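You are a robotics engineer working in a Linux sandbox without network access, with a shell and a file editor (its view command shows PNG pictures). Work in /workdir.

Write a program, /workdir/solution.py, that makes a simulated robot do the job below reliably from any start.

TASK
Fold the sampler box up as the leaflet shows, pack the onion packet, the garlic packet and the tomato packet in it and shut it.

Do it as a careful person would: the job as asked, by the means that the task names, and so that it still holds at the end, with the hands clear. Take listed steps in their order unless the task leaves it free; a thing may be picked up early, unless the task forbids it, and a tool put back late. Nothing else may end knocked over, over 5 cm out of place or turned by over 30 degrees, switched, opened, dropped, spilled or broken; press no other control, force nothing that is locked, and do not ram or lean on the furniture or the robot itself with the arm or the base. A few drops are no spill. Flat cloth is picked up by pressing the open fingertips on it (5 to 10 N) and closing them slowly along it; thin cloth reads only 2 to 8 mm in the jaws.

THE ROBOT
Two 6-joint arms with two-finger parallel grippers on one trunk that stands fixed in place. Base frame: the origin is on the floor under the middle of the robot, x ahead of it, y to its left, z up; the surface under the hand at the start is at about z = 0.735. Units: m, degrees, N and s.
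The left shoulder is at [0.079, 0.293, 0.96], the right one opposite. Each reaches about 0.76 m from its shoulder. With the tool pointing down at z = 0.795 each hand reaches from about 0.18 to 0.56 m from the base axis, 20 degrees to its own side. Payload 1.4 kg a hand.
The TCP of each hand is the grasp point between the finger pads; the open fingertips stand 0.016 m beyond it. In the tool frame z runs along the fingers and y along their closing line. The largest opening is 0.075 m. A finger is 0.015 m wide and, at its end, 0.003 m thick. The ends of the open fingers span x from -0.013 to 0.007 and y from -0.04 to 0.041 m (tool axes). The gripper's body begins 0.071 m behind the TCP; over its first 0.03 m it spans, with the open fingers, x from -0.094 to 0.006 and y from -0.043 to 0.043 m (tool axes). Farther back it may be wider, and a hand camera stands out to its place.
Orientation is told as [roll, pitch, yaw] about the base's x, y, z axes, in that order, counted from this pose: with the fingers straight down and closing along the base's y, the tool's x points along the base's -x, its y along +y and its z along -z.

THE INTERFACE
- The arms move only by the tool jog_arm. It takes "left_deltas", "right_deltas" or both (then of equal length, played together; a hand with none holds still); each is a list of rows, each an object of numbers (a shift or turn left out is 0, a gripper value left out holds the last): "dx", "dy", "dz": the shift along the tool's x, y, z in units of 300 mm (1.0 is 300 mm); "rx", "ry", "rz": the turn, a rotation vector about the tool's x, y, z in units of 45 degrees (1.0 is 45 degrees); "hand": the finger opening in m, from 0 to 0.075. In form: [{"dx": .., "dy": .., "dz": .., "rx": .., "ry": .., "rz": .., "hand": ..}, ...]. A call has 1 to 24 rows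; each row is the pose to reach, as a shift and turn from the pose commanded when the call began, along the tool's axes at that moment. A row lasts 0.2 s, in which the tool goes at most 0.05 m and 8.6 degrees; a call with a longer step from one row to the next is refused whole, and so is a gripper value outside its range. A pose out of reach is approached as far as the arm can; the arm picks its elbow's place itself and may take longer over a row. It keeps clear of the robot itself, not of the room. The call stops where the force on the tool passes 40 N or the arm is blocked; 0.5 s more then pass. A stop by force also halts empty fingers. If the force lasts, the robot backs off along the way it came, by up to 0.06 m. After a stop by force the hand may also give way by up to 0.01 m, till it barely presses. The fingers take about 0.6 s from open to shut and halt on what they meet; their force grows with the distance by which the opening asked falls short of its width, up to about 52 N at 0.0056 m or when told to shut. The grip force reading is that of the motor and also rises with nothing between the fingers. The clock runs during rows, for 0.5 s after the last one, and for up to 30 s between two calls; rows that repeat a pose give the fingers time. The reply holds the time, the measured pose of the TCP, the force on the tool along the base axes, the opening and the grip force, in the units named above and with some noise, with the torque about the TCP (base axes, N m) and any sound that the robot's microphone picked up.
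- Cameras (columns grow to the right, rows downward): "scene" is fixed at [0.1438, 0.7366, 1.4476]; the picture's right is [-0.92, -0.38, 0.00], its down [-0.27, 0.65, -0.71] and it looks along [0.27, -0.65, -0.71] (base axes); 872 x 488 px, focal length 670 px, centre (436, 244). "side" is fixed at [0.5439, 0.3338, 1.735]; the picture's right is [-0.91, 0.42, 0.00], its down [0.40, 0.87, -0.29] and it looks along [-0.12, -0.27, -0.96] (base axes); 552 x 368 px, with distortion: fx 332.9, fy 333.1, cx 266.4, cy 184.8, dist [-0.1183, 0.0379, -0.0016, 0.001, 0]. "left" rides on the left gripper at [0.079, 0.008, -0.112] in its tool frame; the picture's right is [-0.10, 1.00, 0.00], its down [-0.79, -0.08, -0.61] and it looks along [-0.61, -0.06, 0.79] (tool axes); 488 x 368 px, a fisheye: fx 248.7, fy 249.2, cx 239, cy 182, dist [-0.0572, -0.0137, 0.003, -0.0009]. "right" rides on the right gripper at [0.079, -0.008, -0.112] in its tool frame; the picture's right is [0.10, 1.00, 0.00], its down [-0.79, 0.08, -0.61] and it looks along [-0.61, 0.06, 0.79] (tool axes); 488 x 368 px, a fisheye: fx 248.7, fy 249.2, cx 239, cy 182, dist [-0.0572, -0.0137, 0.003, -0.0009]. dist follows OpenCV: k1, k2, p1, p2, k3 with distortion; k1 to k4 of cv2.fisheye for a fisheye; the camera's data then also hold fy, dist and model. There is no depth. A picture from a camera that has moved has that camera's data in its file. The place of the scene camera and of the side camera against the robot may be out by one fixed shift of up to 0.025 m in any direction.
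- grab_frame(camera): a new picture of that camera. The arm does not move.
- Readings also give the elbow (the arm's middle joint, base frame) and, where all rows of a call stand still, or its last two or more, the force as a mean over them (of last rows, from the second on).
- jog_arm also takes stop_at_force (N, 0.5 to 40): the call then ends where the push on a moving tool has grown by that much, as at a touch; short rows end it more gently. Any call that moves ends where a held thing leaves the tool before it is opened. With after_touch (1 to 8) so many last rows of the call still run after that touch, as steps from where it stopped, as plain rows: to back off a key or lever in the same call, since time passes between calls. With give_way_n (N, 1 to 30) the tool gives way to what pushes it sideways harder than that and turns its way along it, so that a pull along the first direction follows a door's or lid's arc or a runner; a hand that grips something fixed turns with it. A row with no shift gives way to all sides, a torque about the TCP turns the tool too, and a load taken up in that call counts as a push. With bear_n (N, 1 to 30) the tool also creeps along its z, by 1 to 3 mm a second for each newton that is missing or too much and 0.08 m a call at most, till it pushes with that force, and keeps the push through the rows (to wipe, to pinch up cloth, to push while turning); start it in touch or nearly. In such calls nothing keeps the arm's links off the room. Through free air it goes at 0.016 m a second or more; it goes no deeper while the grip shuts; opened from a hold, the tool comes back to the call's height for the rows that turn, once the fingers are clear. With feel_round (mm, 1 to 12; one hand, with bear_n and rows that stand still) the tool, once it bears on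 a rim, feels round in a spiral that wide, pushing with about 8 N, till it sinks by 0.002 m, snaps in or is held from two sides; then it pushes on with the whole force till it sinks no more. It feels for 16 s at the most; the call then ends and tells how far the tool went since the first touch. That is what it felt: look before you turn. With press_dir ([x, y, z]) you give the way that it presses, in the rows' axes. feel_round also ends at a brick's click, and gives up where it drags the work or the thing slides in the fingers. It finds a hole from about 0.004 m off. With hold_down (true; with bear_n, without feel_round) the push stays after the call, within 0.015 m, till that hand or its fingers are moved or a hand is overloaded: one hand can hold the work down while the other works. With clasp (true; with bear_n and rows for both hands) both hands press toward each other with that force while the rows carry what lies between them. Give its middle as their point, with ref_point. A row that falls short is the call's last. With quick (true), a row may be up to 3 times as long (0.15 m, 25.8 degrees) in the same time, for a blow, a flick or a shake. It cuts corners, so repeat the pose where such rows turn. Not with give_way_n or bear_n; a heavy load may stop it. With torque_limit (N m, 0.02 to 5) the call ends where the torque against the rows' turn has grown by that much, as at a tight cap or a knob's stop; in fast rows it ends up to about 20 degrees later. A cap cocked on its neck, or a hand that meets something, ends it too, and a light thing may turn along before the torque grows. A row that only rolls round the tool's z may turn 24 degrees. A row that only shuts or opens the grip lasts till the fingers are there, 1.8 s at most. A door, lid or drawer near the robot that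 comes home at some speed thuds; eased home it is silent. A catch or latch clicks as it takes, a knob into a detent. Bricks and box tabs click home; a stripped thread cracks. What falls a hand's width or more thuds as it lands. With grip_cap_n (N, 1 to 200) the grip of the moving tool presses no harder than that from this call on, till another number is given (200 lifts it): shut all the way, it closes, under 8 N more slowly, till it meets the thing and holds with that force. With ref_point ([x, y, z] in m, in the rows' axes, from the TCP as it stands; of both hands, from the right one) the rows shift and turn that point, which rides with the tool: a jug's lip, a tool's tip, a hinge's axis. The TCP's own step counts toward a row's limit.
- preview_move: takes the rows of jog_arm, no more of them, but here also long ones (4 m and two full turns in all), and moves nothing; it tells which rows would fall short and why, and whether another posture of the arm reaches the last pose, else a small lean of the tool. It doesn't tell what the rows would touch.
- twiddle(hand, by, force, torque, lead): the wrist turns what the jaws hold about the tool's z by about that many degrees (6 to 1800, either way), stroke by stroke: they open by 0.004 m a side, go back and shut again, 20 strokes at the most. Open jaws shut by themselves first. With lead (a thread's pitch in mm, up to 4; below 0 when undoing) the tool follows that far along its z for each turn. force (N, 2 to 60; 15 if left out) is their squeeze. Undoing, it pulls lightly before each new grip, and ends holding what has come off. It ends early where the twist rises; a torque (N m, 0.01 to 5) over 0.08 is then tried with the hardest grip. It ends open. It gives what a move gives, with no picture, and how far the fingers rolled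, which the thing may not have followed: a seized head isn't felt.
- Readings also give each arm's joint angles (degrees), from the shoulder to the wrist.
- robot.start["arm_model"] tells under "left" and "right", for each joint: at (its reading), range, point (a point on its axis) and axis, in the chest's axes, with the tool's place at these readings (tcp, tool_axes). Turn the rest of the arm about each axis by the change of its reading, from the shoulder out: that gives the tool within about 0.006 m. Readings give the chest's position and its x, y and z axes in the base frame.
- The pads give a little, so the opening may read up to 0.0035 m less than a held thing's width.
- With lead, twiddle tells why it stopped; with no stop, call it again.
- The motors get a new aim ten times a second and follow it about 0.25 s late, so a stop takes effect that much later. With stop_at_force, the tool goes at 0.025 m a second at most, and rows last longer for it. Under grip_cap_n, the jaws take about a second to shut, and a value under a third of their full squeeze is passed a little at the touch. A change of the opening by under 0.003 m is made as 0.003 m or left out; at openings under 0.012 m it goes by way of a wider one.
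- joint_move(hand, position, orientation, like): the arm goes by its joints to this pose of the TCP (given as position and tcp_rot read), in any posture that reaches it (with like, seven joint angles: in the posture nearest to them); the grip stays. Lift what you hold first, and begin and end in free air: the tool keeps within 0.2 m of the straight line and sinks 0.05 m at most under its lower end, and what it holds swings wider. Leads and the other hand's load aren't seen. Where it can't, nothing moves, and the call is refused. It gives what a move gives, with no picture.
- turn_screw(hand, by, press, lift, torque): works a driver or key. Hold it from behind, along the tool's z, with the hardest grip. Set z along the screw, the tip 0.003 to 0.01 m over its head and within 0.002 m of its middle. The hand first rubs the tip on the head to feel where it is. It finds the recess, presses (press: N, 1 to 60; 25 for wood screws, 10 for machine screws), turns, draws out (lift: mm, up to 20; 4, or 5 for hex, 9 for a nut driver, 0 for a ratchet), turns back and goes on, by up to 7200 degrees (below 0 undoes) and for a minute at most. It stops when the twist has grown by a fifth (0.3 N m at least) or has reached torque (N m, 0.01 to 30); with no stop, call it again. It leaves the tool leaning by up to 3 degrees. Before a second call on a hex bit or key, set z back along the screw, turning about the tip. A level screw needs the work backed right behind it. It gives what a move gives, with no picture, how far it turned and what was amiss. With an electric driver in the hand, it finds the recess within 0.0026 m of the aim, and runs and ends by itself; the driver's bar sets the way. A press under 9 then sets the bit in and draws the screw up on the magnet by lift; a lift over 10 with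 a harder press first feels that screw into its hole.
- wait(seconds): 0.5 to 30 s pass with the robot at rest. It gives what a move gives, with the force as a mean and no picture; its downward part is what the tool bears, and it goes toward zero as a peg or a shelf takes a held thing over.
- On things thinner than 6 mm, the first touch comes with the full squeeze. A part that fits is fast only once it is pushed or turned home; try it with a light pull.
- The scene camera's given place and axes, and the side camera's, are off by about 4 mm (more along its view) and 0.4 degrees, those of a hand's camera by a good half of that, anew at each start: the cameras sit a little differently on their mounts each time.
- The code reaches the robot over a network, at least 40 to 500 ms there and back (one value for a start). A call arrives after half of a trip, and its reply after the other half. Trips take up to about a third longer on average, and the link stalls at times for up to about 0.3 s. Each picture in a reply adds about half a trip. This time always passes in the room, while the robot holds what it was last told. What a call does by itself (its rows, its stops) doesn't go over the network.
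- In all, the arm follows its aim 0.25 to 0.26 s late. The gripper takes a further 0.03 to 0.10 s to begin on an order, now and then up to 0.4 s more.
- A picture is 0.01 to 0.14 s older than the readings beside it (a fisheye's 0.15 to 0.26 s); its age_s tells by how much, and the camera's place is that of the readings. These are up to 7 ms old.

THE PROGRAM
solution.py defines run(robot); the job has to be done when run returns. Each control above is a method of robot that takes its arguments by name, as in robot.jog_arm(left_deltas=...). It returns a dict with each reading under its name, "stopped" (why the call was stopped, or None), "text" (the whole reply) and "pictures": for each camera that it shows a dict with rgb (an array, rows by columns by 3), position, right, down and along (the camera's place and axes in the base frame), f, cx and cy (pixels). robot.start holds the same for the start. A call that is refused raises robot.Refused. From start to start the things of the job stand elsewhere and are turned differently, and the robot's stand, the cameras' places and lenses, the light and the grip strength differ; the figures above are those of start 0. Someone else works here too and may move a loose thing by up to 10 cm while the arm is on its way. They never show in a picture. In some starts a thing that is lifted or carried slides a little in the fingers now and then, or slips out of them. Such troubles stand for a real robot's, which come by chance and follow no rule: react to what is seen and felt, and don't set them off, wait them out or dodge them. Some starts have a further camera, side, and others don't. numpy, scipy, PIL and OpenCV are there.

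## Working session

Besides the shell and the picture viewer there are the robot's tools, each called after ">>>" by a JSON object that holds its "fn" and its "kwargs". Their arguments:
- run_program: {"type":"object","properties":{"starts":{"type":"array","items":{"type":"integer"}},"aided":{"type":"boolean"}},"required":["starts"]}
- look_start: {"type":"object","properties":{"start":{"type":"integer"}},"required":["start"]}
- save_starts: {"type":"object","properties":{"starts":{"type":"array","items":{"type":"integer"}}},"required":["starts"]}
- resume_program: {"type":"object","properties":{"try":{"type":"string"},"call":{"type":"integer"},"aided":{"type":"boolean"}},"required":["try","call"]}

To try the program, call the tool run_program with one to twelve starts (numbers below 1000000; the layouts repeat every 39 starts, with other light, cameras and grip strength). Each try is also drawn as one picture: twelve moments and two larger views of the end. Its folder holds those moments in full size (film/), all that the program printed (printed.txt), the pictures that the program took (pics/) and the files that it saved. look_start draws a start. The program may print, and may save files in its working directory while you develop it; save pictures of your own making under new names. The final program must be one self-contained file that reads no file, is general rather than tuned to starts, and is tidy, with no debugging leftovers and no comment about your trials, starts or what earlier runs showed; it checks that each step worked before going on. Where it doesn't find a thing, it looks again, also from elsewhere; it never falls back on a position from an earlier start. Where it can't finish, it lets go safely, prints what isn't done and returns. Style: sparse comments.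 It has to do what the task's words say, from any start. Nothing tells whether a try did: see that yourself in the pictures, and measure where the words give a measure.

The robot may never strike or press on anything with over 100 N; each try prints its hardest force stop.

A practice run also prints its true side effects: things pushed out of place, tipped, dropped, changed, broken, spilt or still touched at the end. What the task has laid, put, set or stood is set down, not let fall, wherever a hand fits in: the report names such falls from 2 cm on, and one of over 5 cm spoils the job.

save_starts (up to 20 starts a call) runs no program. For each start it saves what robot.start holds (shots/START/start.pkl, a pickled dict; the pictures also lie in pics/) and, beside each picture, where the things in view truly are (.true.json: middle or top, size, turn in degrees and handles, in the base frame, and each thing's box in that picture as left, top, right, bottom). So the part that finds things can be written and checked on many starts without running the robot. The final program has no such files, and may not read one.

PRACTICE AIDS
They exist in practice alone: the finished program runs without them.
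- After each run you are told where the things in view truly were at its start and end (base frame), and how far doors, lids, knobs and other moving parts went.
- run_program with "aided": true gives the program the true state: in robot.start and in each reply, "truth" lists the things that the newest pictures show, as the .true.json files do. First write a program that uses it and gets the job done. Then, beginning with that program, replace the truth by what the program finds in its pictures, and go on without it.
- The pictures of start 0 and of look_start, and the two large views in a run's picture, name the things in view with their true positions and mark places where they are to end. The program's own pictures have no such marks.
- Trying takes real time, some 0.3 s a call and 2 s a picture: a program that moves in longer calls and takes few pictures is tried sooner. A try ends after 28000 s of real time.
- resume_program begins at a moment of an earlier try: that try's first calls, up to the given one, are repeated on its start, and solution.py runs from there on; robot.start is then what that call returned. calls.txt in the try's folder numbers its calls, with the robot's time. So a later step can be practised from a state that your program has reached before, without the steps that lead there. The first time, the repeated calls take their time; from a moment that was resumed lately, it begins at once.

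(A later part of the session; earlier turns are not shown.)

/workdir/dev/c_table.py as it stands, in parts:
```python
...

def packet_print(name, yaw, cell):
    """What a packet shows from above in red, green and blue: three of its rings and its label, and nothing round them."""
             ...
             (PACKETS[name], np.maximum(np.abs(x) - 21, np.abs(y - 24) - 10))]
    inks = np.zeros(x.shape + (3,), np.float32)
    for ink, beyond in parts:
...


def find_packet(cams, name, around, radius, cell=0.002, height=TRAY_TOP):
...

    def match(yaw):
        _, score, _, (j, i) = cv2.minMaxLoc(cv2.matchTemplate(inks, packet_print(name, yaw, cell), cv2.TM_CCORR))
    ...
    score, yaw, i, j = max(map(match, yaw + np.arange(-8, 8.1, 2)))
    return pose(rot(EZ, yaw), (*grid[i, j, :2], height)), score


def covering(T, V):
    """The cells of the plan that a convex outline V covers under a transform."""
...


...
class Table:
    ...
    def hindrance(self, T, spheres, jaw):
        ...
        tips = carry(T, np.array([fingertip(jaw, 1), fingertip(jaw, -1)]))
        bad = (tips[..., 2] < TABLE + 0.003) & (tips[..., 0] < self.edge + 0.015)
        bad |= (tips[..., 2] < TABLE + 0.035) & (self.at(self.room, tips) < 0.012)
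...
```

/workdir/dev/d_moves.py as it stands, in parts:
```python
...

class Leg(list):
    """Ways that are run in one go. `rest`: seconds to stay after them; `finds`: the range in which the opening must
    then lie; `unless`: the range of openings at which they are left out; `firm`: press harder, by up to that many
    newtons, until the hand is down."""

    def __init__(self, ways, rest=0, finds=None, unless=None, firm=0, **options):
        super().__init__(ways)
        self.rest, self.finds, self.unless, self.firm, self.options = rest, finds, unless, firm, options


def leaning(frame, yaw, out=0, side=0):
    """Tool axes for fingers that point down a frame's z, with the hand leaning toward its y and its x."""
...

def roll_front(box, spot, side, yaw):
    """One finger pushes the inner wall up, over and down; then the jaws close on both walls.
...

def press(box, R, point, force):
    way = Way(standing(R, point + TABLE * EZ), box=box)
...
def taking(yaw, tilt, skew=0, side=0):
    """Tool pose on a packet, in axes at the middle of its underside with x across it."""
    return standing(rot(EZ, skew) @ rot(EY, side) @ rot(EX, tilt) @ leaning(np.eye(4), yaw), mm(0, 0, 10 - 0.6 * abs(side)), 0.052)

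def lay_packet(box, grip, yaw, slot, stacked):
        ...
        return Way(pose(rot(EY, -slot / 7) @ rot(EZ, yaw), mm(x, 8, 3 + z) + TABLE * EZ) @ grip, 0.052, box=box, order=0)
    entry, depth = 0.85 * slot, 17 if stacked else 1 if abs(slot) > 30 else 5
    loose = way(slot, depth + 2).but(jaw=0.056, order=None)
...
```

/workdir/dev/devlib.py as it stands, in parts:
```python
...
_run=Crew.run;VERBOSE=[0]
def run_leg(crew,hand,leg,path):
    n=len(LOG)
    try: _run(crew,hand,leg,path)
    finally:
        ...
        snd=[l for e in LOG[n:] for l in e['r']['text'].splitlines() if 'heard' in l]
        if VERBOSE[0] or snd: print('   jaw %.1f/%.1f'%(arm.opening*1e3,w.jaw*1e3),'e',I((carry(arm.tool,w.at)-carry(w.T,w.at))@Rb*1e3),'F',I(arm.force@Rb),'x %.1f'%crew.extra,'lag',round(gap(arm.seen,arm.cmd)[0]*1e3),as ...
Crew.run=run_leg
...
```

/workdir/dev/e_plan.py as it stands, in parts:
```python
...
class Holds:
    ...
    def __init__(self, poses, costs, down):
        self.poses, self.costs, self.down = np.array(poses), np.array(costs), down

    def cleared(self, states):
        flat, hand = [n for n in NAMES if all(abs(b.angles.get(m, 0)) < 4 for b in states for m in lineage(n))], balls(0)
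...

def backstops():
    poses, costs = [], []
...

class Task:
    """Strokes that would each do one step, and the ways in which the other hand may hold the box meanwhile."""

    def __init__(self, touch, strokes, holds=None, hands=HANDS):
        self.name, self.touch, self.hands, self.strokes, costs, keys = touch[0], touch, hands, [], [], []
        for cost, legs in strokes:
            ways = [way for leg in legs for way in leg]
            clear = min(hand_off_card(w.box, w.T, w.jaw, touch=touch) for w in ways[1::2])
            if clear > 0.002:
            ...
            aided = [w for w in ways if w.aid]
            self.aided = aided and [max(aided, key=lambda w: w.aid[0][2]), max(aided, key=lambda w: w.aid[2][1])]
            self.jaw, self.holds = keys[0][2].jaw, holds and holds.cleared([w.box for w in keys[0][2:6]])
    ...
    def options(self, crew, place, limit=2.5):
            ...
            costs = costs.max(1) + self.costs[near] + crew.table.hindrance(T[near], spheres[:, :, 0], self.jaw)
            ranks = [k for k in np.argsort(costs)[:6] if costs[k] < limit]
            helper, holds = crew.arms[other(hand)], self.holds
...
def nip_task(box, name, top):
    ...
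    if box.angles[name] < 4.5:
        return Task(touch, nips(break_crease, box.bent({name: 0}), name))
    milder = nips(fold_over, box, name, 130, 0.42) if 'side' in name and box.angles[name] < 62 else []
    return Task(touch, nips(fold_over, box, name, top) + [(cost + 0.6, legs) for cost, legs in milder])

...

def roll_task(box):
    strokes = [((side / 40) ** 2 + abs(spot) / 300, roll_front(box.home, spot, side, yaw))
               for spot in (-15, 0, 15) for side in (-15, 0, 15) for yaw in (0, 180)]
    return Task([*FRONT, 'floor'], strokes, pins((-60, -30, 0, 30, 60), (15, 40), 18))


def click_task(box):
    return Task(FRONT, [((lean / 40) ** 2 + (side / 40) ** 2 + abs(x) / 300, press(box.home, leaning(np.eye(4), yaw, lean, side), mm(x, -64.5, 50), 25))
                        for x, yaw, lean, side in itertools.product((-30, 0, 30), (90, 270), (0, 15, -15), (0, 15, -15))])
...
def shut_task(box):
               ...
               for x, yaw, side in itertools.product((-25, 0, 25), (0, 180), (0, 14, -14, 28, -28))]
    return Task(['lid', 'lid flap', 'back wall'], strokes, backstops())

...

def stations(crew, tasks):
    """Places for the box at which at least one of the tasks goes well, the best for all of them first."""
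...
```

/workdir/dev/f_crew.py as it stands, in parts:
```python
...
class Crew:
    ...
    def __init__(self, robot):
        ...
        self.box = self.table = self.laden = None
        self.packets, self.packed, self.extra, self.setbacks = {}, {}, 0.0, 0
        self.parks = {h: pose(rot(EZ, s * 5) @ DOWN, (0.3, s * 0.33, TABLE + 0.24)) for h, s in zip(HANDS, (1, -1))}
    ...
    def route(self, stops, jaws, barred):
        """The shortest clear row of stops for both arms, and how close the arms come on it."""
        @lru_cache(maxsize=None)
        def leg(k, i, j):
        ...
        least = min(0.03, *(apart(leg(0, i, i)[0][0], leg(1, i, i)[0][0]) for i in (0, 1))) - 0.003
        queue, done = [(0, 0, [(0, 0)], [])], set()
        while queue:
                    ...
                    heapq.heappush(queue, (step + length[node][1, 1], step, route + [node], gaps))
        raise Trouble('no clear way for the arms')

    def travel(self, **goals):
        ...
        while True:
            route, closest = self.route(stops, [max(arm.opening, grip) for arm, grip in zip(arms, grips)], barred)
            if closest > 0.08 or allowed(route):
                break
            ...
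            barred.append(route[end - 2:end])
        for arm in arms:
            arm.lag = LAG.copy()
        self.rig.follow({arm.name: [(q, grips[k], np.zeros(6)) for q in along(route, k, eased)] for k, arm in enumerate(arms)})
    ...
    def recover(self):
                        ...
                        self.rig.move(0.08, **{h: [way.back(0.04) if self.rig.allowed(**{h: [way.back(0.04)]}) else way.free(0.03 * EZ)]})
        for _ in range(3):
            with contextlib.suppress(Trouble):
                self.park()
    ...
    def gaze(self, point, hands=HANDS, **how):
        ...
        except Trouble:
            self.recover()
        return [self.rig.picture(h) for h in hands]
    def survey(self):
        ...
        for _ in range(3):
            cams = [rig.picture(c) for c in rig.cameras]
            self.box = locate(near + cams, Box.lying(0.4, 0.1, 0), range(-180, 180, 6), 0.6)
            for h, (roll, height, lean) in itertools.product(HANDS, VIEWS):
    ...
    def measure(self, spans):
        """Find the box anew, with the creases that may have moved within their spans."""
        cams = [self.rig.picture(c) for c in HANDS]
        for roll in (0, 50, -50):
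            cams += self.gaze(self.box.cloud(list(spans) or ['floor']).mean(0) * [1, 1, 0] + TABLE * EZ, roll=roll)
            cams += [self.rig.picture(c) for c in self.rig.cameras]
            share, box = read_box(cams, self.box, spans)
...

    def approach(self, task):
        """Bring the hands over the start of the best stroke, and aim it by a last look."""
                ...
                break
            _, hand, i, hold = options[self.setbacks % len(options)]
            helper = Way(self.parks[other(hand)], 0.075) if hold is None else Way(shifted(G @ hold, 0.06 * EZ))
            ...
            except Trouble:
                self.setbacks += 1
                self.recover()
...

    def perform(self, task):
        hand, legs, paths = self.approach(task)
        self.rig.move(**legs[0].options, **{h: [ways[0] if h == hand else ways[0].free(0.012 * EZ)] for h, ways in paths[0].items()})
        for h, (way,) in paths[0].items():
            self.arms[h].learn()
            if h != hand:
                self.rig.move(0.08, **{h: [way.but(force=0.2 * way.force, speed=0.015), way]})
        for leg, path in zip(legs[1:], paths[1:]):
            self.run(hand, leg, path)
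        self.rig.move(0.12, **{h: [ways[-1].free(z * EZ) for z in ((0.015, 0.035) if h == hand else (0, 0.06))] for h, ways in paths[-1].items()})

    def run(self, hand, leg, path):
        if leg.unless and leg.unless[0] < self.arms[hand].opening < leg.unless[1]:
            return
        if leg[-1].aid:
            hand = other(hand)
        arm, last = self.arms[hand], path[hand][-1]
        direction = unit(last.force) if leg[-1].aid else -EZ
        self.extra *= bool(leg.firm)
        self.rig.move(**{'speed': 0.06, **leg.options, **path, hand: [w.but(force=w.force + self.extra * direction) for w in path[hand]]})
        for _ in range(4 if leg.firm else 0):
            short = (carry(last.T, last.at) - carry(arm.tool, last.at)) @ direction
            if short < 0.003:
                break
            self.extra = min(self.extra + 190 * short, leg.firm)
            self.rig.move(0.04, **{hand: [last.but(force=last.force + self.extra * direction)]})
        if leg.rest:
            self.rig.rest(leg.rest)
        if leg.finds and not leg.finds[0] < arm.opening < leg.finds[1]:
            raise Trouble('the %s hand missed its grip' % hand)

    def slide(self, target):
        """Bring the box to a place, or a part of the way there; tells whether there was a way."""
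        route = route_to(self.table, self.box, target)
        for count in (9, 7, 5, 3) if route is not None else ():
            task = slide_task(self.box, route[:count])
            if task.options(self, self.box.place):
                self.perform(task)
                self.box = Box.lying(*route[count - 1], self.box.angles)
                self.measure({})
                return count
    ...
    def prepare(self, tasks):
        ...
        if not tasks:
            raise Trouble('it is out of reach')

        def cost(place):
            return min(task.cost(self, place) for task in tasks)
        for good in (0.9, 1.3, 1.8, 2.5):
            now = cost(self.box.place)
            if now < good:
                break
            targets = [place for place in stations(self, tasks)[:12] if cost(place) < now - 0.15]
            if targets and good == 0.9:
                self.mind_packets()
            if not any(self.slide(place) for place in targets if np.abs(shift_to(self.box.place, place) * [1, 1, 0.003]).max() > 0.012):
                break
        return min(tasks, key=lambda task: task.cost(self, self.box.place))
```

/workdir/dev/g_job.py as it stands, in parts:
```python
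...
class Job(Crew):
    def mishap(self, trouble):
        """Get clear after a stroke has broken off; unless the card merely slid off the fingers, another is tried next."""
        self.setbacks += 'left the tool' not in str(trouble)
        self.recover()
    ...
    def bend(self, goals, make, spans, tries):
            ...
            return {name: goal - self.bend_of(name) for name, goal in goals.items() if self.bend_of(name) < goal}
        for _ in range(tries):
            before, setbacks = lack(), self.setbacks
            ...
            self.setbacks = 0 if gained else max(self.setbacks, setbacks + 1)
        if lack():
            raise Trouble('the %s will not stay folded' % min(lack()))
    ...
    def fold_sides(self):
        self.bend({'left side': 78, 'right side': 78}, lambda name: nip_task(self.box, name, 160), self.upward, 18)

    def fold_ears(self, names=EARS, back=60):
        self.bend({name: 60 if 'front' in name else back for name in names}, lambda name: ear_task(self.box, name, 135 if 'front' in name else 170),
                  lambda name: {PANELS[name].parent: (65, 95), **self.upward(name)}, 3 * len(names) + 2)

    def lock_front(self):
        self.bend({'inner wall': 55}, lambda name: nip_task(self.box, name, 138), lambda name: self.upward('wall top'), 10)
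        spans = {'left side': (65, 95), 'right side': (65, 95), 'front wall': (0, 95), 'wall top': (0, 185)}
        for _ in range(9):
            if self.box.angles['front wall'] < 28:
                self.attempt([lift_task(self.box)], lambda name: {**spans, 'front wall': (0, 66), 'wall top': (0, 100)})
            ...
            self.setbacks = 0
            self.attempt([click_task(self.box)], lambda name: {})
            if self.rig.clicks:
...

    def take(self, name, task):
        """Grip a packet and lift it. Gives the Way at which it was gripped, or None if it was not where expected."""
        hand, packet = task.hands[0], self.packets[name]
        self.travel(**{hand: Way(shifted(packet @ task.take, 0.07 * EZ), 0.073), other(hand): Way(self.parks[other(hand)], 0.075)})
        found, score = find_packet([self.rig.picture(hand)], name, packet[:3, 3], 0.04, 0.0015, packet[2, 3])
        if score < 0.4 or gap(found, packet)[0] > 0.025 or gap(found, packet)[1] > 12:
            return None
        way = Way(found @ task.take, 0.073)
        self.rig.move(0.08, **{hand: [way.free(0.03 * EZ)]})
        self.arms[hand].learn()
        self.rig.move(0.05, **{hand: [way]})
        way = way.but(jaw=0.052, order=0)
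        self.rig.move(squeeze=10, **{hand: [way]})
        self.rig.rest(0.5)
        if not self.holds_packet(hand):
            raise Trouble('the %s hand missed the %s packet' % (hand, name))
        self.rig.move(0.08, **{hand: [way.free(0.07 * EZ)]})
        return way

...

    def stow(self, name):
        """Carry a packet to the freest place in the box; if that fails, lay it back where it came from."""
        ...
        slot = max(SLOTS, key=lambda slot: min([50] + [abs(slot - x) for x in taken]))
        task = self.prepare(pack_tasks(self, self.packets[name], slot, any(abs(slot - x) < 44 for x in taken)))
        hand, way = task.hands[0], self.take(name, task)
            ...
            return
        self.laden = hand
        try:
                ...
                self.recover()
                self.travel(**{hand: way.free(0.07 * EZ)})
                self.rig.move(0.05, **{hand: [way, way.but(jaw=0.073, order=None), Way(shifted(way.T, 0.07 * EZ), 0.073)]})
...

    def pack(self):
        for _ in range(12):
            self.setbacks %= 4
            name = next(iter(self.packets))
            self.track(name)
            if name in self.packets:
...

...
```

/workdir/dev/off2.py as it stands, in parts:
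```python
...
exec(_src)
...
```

View /workdir/pics/r.png

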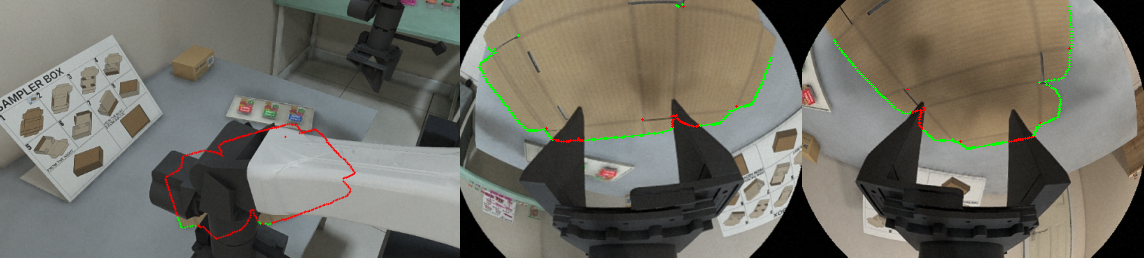

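```bash
cd /workdir/dev; cp -r /workdir/dev /workdir/dev_bak_075 2>/dev/null; cat ed.py; cat > p1.py <<'EOF'
from ed import *
# ---- table
sub('c_table.py',"bad = (tips[..., 2] < TABLE + 0.003)","bad = (tips[..., 2] < TABLE + 0.008)")
between('c_table.py',"def packet_print","    inks = np.zeros",'''def packet_print(name, yaw, cell, flipped):
    """What a packet shows from above in red, green and blue: its label and some of its rings, and nothing round them."""
    n = int(0.056 / cell)
    x, y = np.tensordot(rot(EZ, -yaw)[:2, :2], np.mgrid[-n:n + 1, -n:n + 1] * cell * 1000, 1)
    rings = [(0, 11, -29)] if flipped else [(0, -11.4, 2.5), (0, 11.8, -6.6), (1, -13.2, -19.5)]
    parts = [(ink, np.hypot(x - a, y - b) - 11.2) for ink, a, b in rings]
    parts.append((PACKETS[name], np.maximum(np.abs(x) - 21, np.abs(y - 24) - 10 + flipped)))
''')
between('c_table.py',"    def match(yaw):","    return pose(rot(EZ, yaw), (*grid",'''    def match(yaw, flipped):
        _, score, _, (j, i) = cv2.minMaxLoc(cv2.matchTemplate(inks, packet_print(name, yaw, cell, flipped), cv2.TM_CCORR))
        return score * (0.8 if flipped else 1), yaw, flipped, i + int(0.056 / cell), j + int(0.056 / cell)
    _, yaw, flipped, _, _ = max(match(yaw, flipped) for yaw in range(-180, 180, 12) for flipped in (0, 1))
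    score, yaw, _, i, j = max(match(yaw + turn, flipped) for turn in range(-8, 9, 2))
''')
sub('c_table.py',"def covering(T, V):",'''def straddle(packet, others):
    """The shift across a packet and the opening at which neither finger comes down on another packet."""
    outline = np.mgrid[-26:27:4, -44:45:4, 0:1].reshape(3, -1).T / 1000
    P = np.vstack([carry(inv(packet) @ T, outline) for T in others] + [[EX, -EX]])
    beside = P[np.abs(P[:, 1]) < 0.02, 0]
    right, left = (np.clip((x[x > 0].min() - 0.03) / 2, 0.001, 0.0105) for x in (beside, -beside))
    return packet[:3, 0] * (right - left) / 2, 0.052 + right + left


def covering(T, V):''')
# ---- strokes
between('d_moves.py',"class Leg(list)","def leaning",'''class Leg(list):
    """Ways that are run in one go. `rest`: seconds to stay after them; `finds`: the range in which the opening must
    then lie; `unless(rig, arm)`: whether to leave them out; `firm`: press harder, by up to that many newtons, or
    softer, until the hand is where it should be."""

    def __init__(self, ways, rest=0, finds=None, unless=None, firm=0, **options):
        super().__init__(ways)
        self.rest, self.finds, self.unless, self.firm, self.options = rest, finds, unless, firm, options


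''')
between('d_moves.py',"def roll_front","def press(",'''def hanging(box):
    return box.slope('inner wall') - box.angles['front wall'] > 80


def roll_front(box, spot, side, yaw):
    """One finger pushes the inner wall up, over and down; then the jaws close on both walls and draw the tabs down.
    Where the inner wall already hangs over, the other finger first pushes the front wall up, and the second hand
    helps by pressing on the wall's top."""
    C = box.crease('front wall')
    finger = -int(np.sign(leaning(C, yaw)[:, 1] @ C[:3, 1]))

    def way(front, top, inner, radius, lean, jaw=None, inward=0, down=0, off=0, **more):
        bent = box.bent({'front wall': front, 'wall top': top, 'inner wall': inner})
        point = carry(bent.frames['inner wall'], mm(spot, -123 - radius, -1.5 - off))
        jaw = round(point[1] + 0.0705, 4) if jaw is None else jaw
        R, tip = rot(C[:3, 0], -lean) @ leaning(C, yaw, 0, side), fingertip(jaw, finger)
        return Way(tipped(R, point, tip), jaw, inward * EY - down * EZ, bent, tip, **more)

    def shove(front, lean, jaw):
        bent = box.bent({'front wall': front})
        R, tip = rot(C[:3, 0], -lean) @ leaning(C, yaw, 0, side), fingertip(jaw, -finger)
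        return Way(tipped(R, carry(bent.frames['front wall'], mm(spot, -106, -2.5)), tip), jaw, 4 * EY, bent, tip)

    def aided(way, z, force=0, y=-65):
        return way.but(aid=(mm(0, y, z) + TABLE * EZ, -EZ, -force * EZ))

    def closed(rig, arm):
        return 0.004 < arm.opening < 0.012

    def clicked(rig, arm):
        return rig.clicks
    front, top, wide = box.angles['front wall'], box.slope('inner wall') - box.angles['front wall'], 0 if hanging(box) else 0.012
    over = [way(89, 92, 10, 32, 5, 0.048 + wide, 1, 6), way(89, 95, 22, 32, 3, 0.045 + wide, 0, 6), way(89, 95, 36, 32, 0, 0.045 + wide, -2, 6)]
    down = [way(89, 96, 52, 32, 0, 0.04 + wide / 2, -4, 5), way(89, 96, 60, 33, 0, 0.035, -4, 5)]
    high, middle, low = (way(90, 90, 90, radius, 0, order=0) for radius in (32, 37, 42))
    lower = [leg for w in (middle, low) for leg in (Leg([w.but(force=-13 * EZ), w], unless=closed, squeeze=7), Leg([w], 1, unless=closed, squeeze=200))]
    clear, drawn = way(90, 90, 90, 33, 0, 0.03, off=10), low.but(force=-25 * EZ)
    if hanging(box):
        start = shove(front, 30, 0.075).free(-0.018 * EY)
        up = [shove(front, 30, 0.075), shove(max(front, 70), 28, 0.07), shove(89, np.interp(top, [80, 120], [34, 20]), 0.06),
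              way(89, 65, top - 62, 32, np.interp(top, [80, 120], [24, 10]), 0.045, 2, 2)]
        over = [w for w in over if w.box.slope('inner wall') > top + 98] or over[-1:]
        end = [Leg([aided(high, 4, y=28), aided(high, 70, y=22), aided(high, 70)], 0, (0.004, 0.014), speed=0.08),
               Leg([aided(high, 53, 3), aided(high, 51, 21)], speed=0.04), Leg([aided(low.but(force=-18 * EZ), 50, 21)], 1, squeeze=10),
               Leg([aided(low, 50, 21)]), Leg([aided(clear, 50, 21)] * 2, 0.5, squeeze=200), Leg([aided(clear, 50), aided(clear.free(0.045 * EZ), 65)])]
    else:
        start = way(front, top, 0, 22, 26, 0.05, off=24)
        up = [way(front, top, 0, 22, 26, 0.05), way(max(front + 4, 62), top + 8, 2, 22, 22, 0.05, 1), way(80, max(top + 12, 50), 5, 24, 16, 0.05, 1.5, 1),
              way(88, max(top + 14, 62), 6, 28, 10, 0.055, 1.5, 3), way(89, max(top + 16, 75), 9, 32, 7, 0.06, 1.5, 4)]
        again = [Leg([low, high], unless=clicked), Leg([high], 1, unless=clicked, squeeze=200), Leg([drawn], 1, unless=clicked, squeeze=13)]
        end = [Leg([drawn], 1, (0.004, 0.014), squeeze=11), *again, Leg([low]), Leg([clear, clear, clear.free(0.045 * EZ)], speed=0.1, squeeze=200)]
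    return [Leg([start.free(0.04 * EZ)], speed=0.1), Leg([start]), Leg(up, speed=0.04), Leg(over, firm=4, speed=0.04),
            Leg(down, firm=4, speed=0.04), Leg([way(90, 96, 60, 33, 0, None, -1, 1, order=0)], 1, speed=0.03, squeeze=14, closing=0.03),
            Leg([high], 0.5, speed=0.03, squeeze=28), Leg([high] * 4, 1, squeeze=200), *lower, *end]


''')
sub('d_moves.py',"mm(0, 0, 10 - 0.6 * abs(side)), 0.052)","mm(0, 0, 3 - abs(side) / 4), 0.052)")
sub('d_moves.py',"17 if stacked else 1 if abs(slot) > 30 else 5","19 if stacked else 3 if abs(slot) > 30 else 9")
# ---- plan
sub('e_plan.py',"        self.poses, self.costs, self.down = np.array(poses), np.array(costs), down\n","        self.poses, self.costs, self.down = np.array(poses), np.array(costs), down\n        self.off = 0.012 * (EZ if down else -EY)\n")
sub('e_plan.py',"def backstops():",'''def pressers():
    """Pins on the floor from which the hand can go on to press on the front wall's top."""
    choices = list(itertools.product((-62, -45, 45, 62), (60, 90, 120, 240, 270, 300), (0, 12), (10, 22, 32)))
    return Holds([standing(leaning(np.eye(4), yaw, out, side * np.sign(x)), mm(x, 28, 3) + TABLE * EZ) for x, yaw, out, side in choices],
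                 [(out / 50) ** 2 + (side / 75) ** 2 + 0.1 * (yaw % 90 > 0) for _, yaw, out, side in choices], 18)


def backstops():''')
between('e_plan.py',"class Task:","        for cost, legs in strokes:",'''class Task:
    """Strokes that would each do one step, and the ways in which the other hand may hold the box meanwhile.
    `outward` is a direction that had better not point away from the arm; with `persist` a stroke goes on when the
    card slides between the fingers."""

    def __init__(self, touch, strokes, holds=None, hands=HANDS, outward=(0, 0, 0), persist=False):
        self.name, self.hands, self.outward, self.persist, self.strokes, costs, keys = touch[0], hands, outward, persist, [], [], []
''')
sub('e_plan.py',"max(aided, key=lambda w: w.aid[2][1])]","max(aided, key=lambda w: np.linalg.norm(w.aid[2]))]")
sub('e_plan.py',"            ranks = [k for k","""            radial = (T[near, 2, :3, 3] - arm.points[0]) * [2.5, 2.5, 0]
            costs += np.maximum(radial @ G[:3, :3] @ self.outward, 0) * (radial ** 2).sum(1)
            ranks = [k for k""")
sub('e_plan.py',"return Task(touch, nips(break_crease, box.bent({name: 0}), name))","return Task(touch, nips(break_crease, box.bent({name: 0}), name), outward=0.6 * PANELS[name].out)")
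sub('e_plan.py',"for cost, legs in milder])","for cost, legs in milder], outward=0.25 * PANELS[name].out)")
between('e_plan.py',"def roll_task","def click_task",'''def roll_task(box):
    spots, holds = ((-32, -12, 12, 32), pressers()) if hanging(box) else ((-15, 0, 15), pins((-60, -30, 0, 30, 60), (15, 40), 18))
    strokes = [((side / 40) ** 2 + abs(spot) / 300, roll_front(box.home, spot, side, yaw))
               for spot in spots for side in (-15, 0, 15) for yaw in (0, 180)]
    return Task([*FRONT, 'floor'], strokes, holds, persist=True)


''')
sub('e_plan.py',"strokes, backstops())","strokes, backstops(), persist=True)")
s=open('e_plan.py').read();s=s[:s.index('def stations')]+'''def stations(crew, tasks, limit):
    """Other places for the box at which one of the tasks costs less than the limit, the best for all of them first."""
    places = PLACES if handles(crew.box) else crew.box.place + SHIFTS
    places = places[crew.table.clearance(crew.box, places) > 0.022]
    step = shift_to(crew.box.place, places)
    effort, found = np.hypot(step[:, 0], step[:, 1]) + (step[:, 2] / 130) ** 2, []
    for i in np.argsort(effort):
        while found and found[0][0] - 0.45 * len(tasks) < effort[i]:
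            yield places[heapq.heappop(found)[1]]
        if 0.015 < effort[i] < 4 * (limit - 0.5):
            costs = np.array([task.cost(crew, places[i]) for task in tasks])
            best = costs.argmin()
            if costs[best] < limit:
                nearby = [tasks[best].cost(crew, places[i] + [0.008 * x, 0.008 * y, x * y]) for x, y in ((1, 0), (-1, 1), (-1, -1))]
                costs[best] = max(costs[best], min(max(nearby), costs[best] + 0.6) - 0.15)
            costs += crew.ill_luck(places[i]) / 4
            if costs.min() < limit:
                heapq.heappush(found, (effort[i] + np.minimum(costs, 1.4).sum() + max(costs.min() - 0.7, 0) * 2, i))
    yield from (places[i] for _, i in sorted(found))
'''
open('e_plan.py','w').write(s)
# ---- crew
sub('f_crew.py',"self.packets, self.packed, self.extra, self.setbacks = {}, {}, 0.0, 0","self.packets, self.packed, self.extra, self.setbacks = {}, {}, {}, []")
sub('f_crew.py',"""            route, closest = self.route(""","""            route = self.route(""")
sub('f_crew.py',"if closest > 0.08 or allowed(route):","if allowed(route):")
between('f_crew.py','        """The shortest clear row','        @lru_cache','        """The shortest clear row of stops for both arms."""\n')
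between('f_crew.py',"        queue, done = [(0, 0,","        raise Trouble('no clear way for the arms')",'''        queue, done = [(0, 0, [(0, 0)], True)], set()
        while queue:
            _, cost, route, checked = heapq.heappop(queue)
            here = route[-1]
            if here in done:
                continue
            if not checked:
                (A, free_a), (B, free_b) = (leg(k, route[-2][k], here[k]) for k in (0, 1))
                between = apart(A, B)
                if free_a and free_b and between.min() > least and route[-2:] not in barred:
                    cost += 30 * np.maximum(0.07 - between, 0).mean()
                    heapq.heappush(queue, (cost + length[here][1, 1], cost, route, True))
            elif here == (1, 1):
                return route
            else:
                done.add(here)
                for node, step in np.ndenumerate(length[here] + cost + 0.1):
                    heapq.heappush(queue, (step + length[node][1, 1], step, route + [node], False))
''')
between('f_crew.py',"            cams = [rig.picture(c) for c in rig.cameras]\n            self.box = locate","                break\n            for arm in arms",'''            fixed, cams = [[rig.picture(c)] for c in rig.cameras], []
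            self.box = locate(near + [shots[0] for shots in fixed], Box.lying(0.4, 0.1, 0), range(-180, 180, 6), 0.6)
            for h in HANDS:
                for roll, height, lean in VIEWS:
                    cams += self.gaze(carry(self.box.T, mm(0, 50, 0)), [h], roll=roll, height=height, lean=lean)
                for c, shots in zip(rig.cameras, fixed):
                    shots.append(rig.picture(c))
            cams = [max(shots, key=lambda cam: support([cam], self.box)[1] * (1.3 if cam is shots[0] else 1)) for shots in fixed] + cams
            self.box = fit(cams, self.box, reaches=(24, 16, 10, 6, 4, 3, 2, 2), sway=(0.0015, 0.005), arms=arms)
            if min(agreement(cams[-4:], self.box), agreement(cams[-8:-4], self.box)) > 0.6:
''')
sub('f_crew.py',"""        cams = [self.rig.picture(c) for c in HANDS]
        for roll in (0, 50, -50):
            cams += self.gaze(self.box.cloud(list(spans) or ['floor']).mean(0) * [1, 1, 0] + TABLE * EZ, roll=roll)
""","""        cams, height = [self.rig.picture(c) for c in HANDS], max(0.17, self.box.cloud()[:, 2].max() - TABLE + 0.075)
        for roll in (0, 50, -50):
            cams += self.gaze(self.box.cloud(list(spans) or ['floor']).mean(0) * [1, 1, 0] + TABLE * EZ, roll=roll, height=height)
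""")
sub('f_crew.py',"    def approach(self, task):",'''    def ill_luck(self, place):
        """How often the present step has failed with the box at or near a place."""
        return sum(np.exp(-np.sum((shift_to(failed, place) / [0.06, 0.06, 25]) ** 2)) for failed in self.setbacks)

    def approach(self, task):''')
sub('f_crew.py',"options[self.setbacks % len(options)]","options[int(self.ill_luck(self.box.place) + 0.5) % len(options)]")
s=open('f_crew.py').read().replace("self.setbacks += 1","self.setbacks.append(self.box.place)")
s=s[:s.index("    def perform(self, task):")]+'''    def perform(self, task):
        hand, legs, paths = self.approach(task)
        off = self.box.T[:3, :3] @ task.holds.off if task.holds else 0
        self.rig.move(**legs[0].options, **{h: [ways[0] if h == hand else ways[0].free(off)] for h, ways in paths[0].items()})
        for h, (way,) in paths[0].items():
            self.arms[h].learn()
            if h != hand:
                self.rig.move(0.08, **{h: [way.but(force=0.2 * way.force, speed=0.015), way]})
        for leg, path in zip(legs[1:], paths[1:]):
            if not (leg.unless and leg.unless(self.rig, self.arms[hand])):
                self.run(hand, leg, path, task.persist)
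        self.rig.move(0.12, **{h: [ways[-1].free(z * EZ) for z in ((0.015, 0.035) if h == hand else (0, 0.06))] for h, ways in paths[-1].items()})
        if not self.arms[hand].synced:
            self.recover()

    def run(self, hand, leg, path, persist):
        pushes = {hand: -EZ, **({other(hand): unit(path[other(hand)][-1].force)} if leg[-1].aid else {})}
        self.extra = {h: self.extra.get(h, 0) * bool(leg.firm) for h in pushes}

        def follow(first, retries=3 * persist):
            more = {h: self.extra[h] * pushes[h] if h in pushes else 0 for h in path}
            try:
                self.rig.move(**{'speed': 0.06, **leg.options}, **{h: [w.but(force=w.force + more[h]) for w in ways[first:]] for h, ways in path.items()})
            except Trouble as trouble:
                if not retries or 'left the tool' not in str(trouble):
                    raise
                follow(max(first, np.argmin([gap(way.T, self.arms[hand].tool)[0] for way in path[hand]])), retries - 1)
        follow(0)
        for _ in range(4 if leg.firm else 0):
            short = {h: (carry(path[h][-1].T, path[h][-1].at) - carry(self.arms[h].tool, path[h][-1].at)) @ pushes[h] for h in pushes}
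            extra = {h: np.clip(self.extra[h] + 190 * short[h], -max(path[h][-1].force @ pushes[h], 0), leg.firm)
                     for h in pushes if not -0.004 < short[h] < 0.003}
            if all(abs(extra[h] - self.extra[h]) < 0.3 for h in extra):
                break
            self.extra.update(extra)
            follow(len(leg) - 1)
        if leg.rest:
            self.rig.rest(leg.rest)
        if leg.finds and not leg.finds[0] < self.arms[hand].opening < leg.finds[1]:
            raise Trouble('the %s hand missed its grip' % hand)

'''+s[s.index("    def slide(self, target):"):s.index("        def cost(place):")]+'''        for good in (0.9, 1.3, 1.8, 2.5):
            now = min(task.cost(self, self.box.place) for task in tasks) + self.ill_luck(self.box.place) / 4
            if now < good:
                break
            for n, place in zip(range(12), stations(self, tasks, min(now - 0.15, 2.4))):
                if n == 0 and good == 0.9:
                    self.mind_packets()
                if self.slide(place):
                    break
            else:
                break
        return min(tasks, key=lambda task: task.cost(self, self.box.place))
'''
s=s.replace("raise Trouble('it is out of reach')\n\n        for good","raise Trouble('it is out of reach')\n        for good")
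open('f_crew.py','w').write(s)
# ---- job
between('g_job.py',"        self.setbacks += 'left","        self.recover()","        if 'left the tool' not in str(trouble):\n            self.setbacks.append(self.box.place)\n")
between('g_job.py',"        for _ in range(tries):","        if lack():",'''        self.setbacks = []
        for _ in range(tries):
            before, setbacks = lack(), len(self.setbacks)
            if not before:
                return
            self.attempt([make(name) for name in before], spans)
            if len(lack()) < len(before) or sum(lack().values()) < sum(before.values()) - 2.5:
                self.setbacks = []
            elif len(self.setbacks) == setbacks:
                self.setbacks.append(self.box.place)
''')
sub('g_job.py',"self.upward, 18)\n\n    def fold_ears","self.upward, 24)\n\n    def fold_ears")
sub('g_job.py',"3 * len(names) + 2)","3 * len(names) + 6)")
sub('g_job.py',"self.upward('wall top'), 10)","self.upward('wall top'), 18)")
sub('g_job.py',"for _ in range(9):\n            if self.box.angles['front wall'] < 28","for _ in range(12):\n            if self.box.angles['front wall'] < 28")
between('g_job.py',"        for _ in range(3):\n            self.setbacks = 0","            self.attempt([click_task","        self.setbacks = []\n        for _ in range(4):\n")
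between('g_job.py',"    def take(self, name, task):","        way = way.but(jaw=0.052",'''    def take(self, name, task):
        """Grip a packet and lift it. Gives the Way at which it was gripped."""
        hand, packet = task.hands[0], self.packets[name]
        self.travel(**{hand: Way(shifted(packet @ task.take, 0.08 * EZ), 0.073), other(hand): Way(self.parks[other(hand)], 0.075)})
        cams = [self.rig.picture(hand)]
        seen = {n: find_packet(cams, n, known[:3, 3], 0.05, 0.0015, known[2, 3]) for n, known in self.packets.items()}
        found, score = seen.pop(name)
        across, along, _ = carry(inv(found), packet[:3, 3])
        if score < 0.36 or abs(across) > 0.025 or gap(found, packet)[1] > 15:
            raise Trouble('the %s packet is not where it was' % name)
        shift, jaw = straddle(found, [T for T, score in seen.values() if score > 0.45])
        way = Way(shifted(found @ task.take, shift + found[:3, 1] * (along - np.clip(along, -0.012, 0.012))), jaw)
        self.rig.move(0.08, **{hand: [way.free(0.035 * EZ)]})
        self.arms[hand].learn()
        self.rig.move(0.05, **{hand: [way]})
''')
sub('g_job.py',"[way.free(0.07 * EZ)]})\n        return way","[way.free(0.1 * EZ)]})\n        return way")
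sub('g_job.py',"self.travel(**{hand: way.free(0.07 * EZ)})","self.travel(**{hand: way.free(0.1 * EZ)})")
sub('g_job.py',"    def stow(self, name):","    def stow(self, name, misses):")
between('g_job.py',"        task = self.prepare(pack_tasks","        self.laden = hand",'''        tasks = pack_tasks(self, self.packets[name], slot, any(abs(slot - x) < 44 for x in taken))
        task = self.prepare(tasks[misses // 2 % max(len(tasks), 1):])
        hand, way = task.hands[0], self.take(name, task)
''')
between('g_job.py',"    def pack(self):","    def shut(self):",'''    def pack(self):
        for name in list(self.packets):
            self.setbacks = []
            for misses in range(9):
                self.track(name)
                if name in self.packed:
                    break
                try:
                    self.stow(name, misses)
                except Trouble as trouble:
                    self.mishap(trouble)
                self.measure({})
            else:
                raise Trouble('the %s packet is not in the box' % name)

''')
sub('g_job.py',"        for _ in range(4):\n            self.attempt([shut_task","        self.setbacks = []\n        for _ in range(6):\n            self.attempt([shut_task")
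sub('devlib.py',"def run_leg(crew,hand,leg,path):","def run_leg(crew,hand,leg,path,persist):")
sub('devlib.py',"try: _run(crew,hand,leg,path)","try: _run(crew,hand,leg,path,persist)")
sub('devlib.py',"'x %.1f'%crew.extra","'x',I(crew.extra.values())")
sub('devlib.py',"        if VERBOSE[0] or snd:","        snd+=['LEFT' for e in LOG[n:] if persist and 'left the tool' in str(e['r']['stopped'])]\n        if VERBOSE[0] or snd:")
EOF
python3 p1.py; grep -n "\.touch\b" *.py | head; cat dry.py
```

```text
def sub(f,a,b):
    s=open(f).read();assert s.count(a)==1,(f,a,s.count(a));open(f,'w').write(s.replace(a,b))
def between(f,a,b,new):
    s=open(f).read();i=s.index(a);j=s.index(b,i) if b else len(s);open(f,'w').write(s[:i]+new+s[j:])
dry.py:19:        c,hand,i,hold=o[0];n=task.name;a=s.box.angles;legs=task.strokes[i];slide=task.touch in (['left side','right side'],['floor','front wall','back wall','lid'])
dry.py:20:        if slide: print('~' if len(task.touch)==2 else 'drag',end='');return hand
dry.py:26:        elif task.touch==['inner wall','wall top','front wall']: 
dry.py:29:        elif task.touch==FRONT+['floor']: ch={'front wall':89}
dry.py:30:        elif task.touch==['inner wall','wall top']: ch={'front wall':40,'wall top':35}
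dry.py:31:        elif 'wing' in task.touch[-1]: ch={}
dry.py:35:        if task.touch==['left lid wing','right lid wing']: ch={'back wall':25}
dry.py:36:        s.box=s.box.bent(ch);s.done=task.touch==['lid','lid flap','back wall'];return hand
t8.py:9:            if w: print(SHORT[n],a,flip,lean,'jaw',I([x.jaw*1e3 for x in w[2::2]]),'h',I([(x.touch[2]-TABLE)*1e3 for x in w[3::2]]),'r',I([np.linalg.norm(abs(x.touch[:2])-[.0965,.0657])*1e3 for x in w[3::2]]),'yaw',I([np.degrees(np.arctan2(x.T[1,0],x.T[0,0])) for x in (w[2],w[-1])]),'clear %.0f'%(1e3*min(hand_off_card(x.box,x.T,x.jaw,touch=[n,'floor','front wall','back wall','wall top','lid']) for x in w)))
from lays import *
I=lambda v:','.join(str(int(round(x))) for x in v)
SH=lambda n:''.join(w[0] for w in n.split()).upper()
class Fake:
    def __init__(s,i): s.start=start(i%39)
class Dry(Job):
    def recover(s): print('!',sys.exc_info()[1],end=' ')
    def holds_packet(s,h): return False
    done=False
    def measure(s,spans):
        if s.done: s.box=s.box.bent({'back wall':88,'lid':92})
    def seek(s,n): return s.packets[n]
    def take(s,n,t): return True
    def mind_packets(s): pass
    def travel(s,**k): pass
    def perform(s,task):
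        o=task.options(s,s.box.place,4)
        if not o: print('X',SH(task.name),end=' ');raise Trouble('none')
        c,hand,i,hold=o[0];n=task.name;a=s.box.angles;legs=task.strokes[i];slide=task.touch in (['left side','right side'],['floor','front wall','back wall','lid'])
        if slide: print('~' if len(task.touch)==2 else 'drag',end='');return hand
        c>.85 and print('%s%s%.1f'%(SH(n),hand[0],c),end=' ')
        top=max(w.box.angles.get(n,0) for l in legs for w in l)
        if 'ear' in n: ch={n:.62*(top-12)}
        elif n in('left side','right side') or 'wing' in n: ch={n:25 if a[n]<4 else 52 if a[n]<40 else 72 if a[n]<60 else 88}
        elif n=='lid flap': ch={n:30 if a[n]<4 else 60}
        elif task.touch==['inner wall','wall top','front wall']: 
            if max(w.box.angles['front wall'] for l in legs for w in l)>80: s.rig.clicks=1;ch={'front wall':89}
            else: ch={'wall top':20 if a['wall top']<4 else 62}
        elif task.touch==FRONT+['floor']: ch={'front wall':89}
        elif task.touch==['inner wall','wall top']: ch={'front wall':40,'wall top':35}
        elif 'wing' in task.touch[-1]: ch={}
        elif n=='lid': ch={'back wall':43}
        elif n=='xx': pass
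        else: ch={}
        if task.touch==['left lid wing','right lid wing']: ch={'back wall':25}
        s.box=s.box.bent(ch);s.done=task.touch==['lid','lid flap','back wall'];return hand
    def slide(s,t):
        r=Job.slide(s,t)
        if r: print('(%s)'%I(s.box.place*[100,100,1]),end=' ')
        return r
if __name__=='__main__':
  D=layouts()
  for k in map(int,sys.argv[1:]):
    j=Dry(Fake(k));j.rig.rest=lambda s:0;j.box,j.packets,j.table=D[k];box=j.box;t0=time.time()
    print('#',k,I(box.place*[100,100,1]),'edge %.2f:'%j.table.edge,end=' ')
    try:
        for f in j.steps()[1:]: f()
    except Trouble as e: print('FAIL',e,end=' ')
    print('%.0fs'%(time.time()-t0),flush=True)
```

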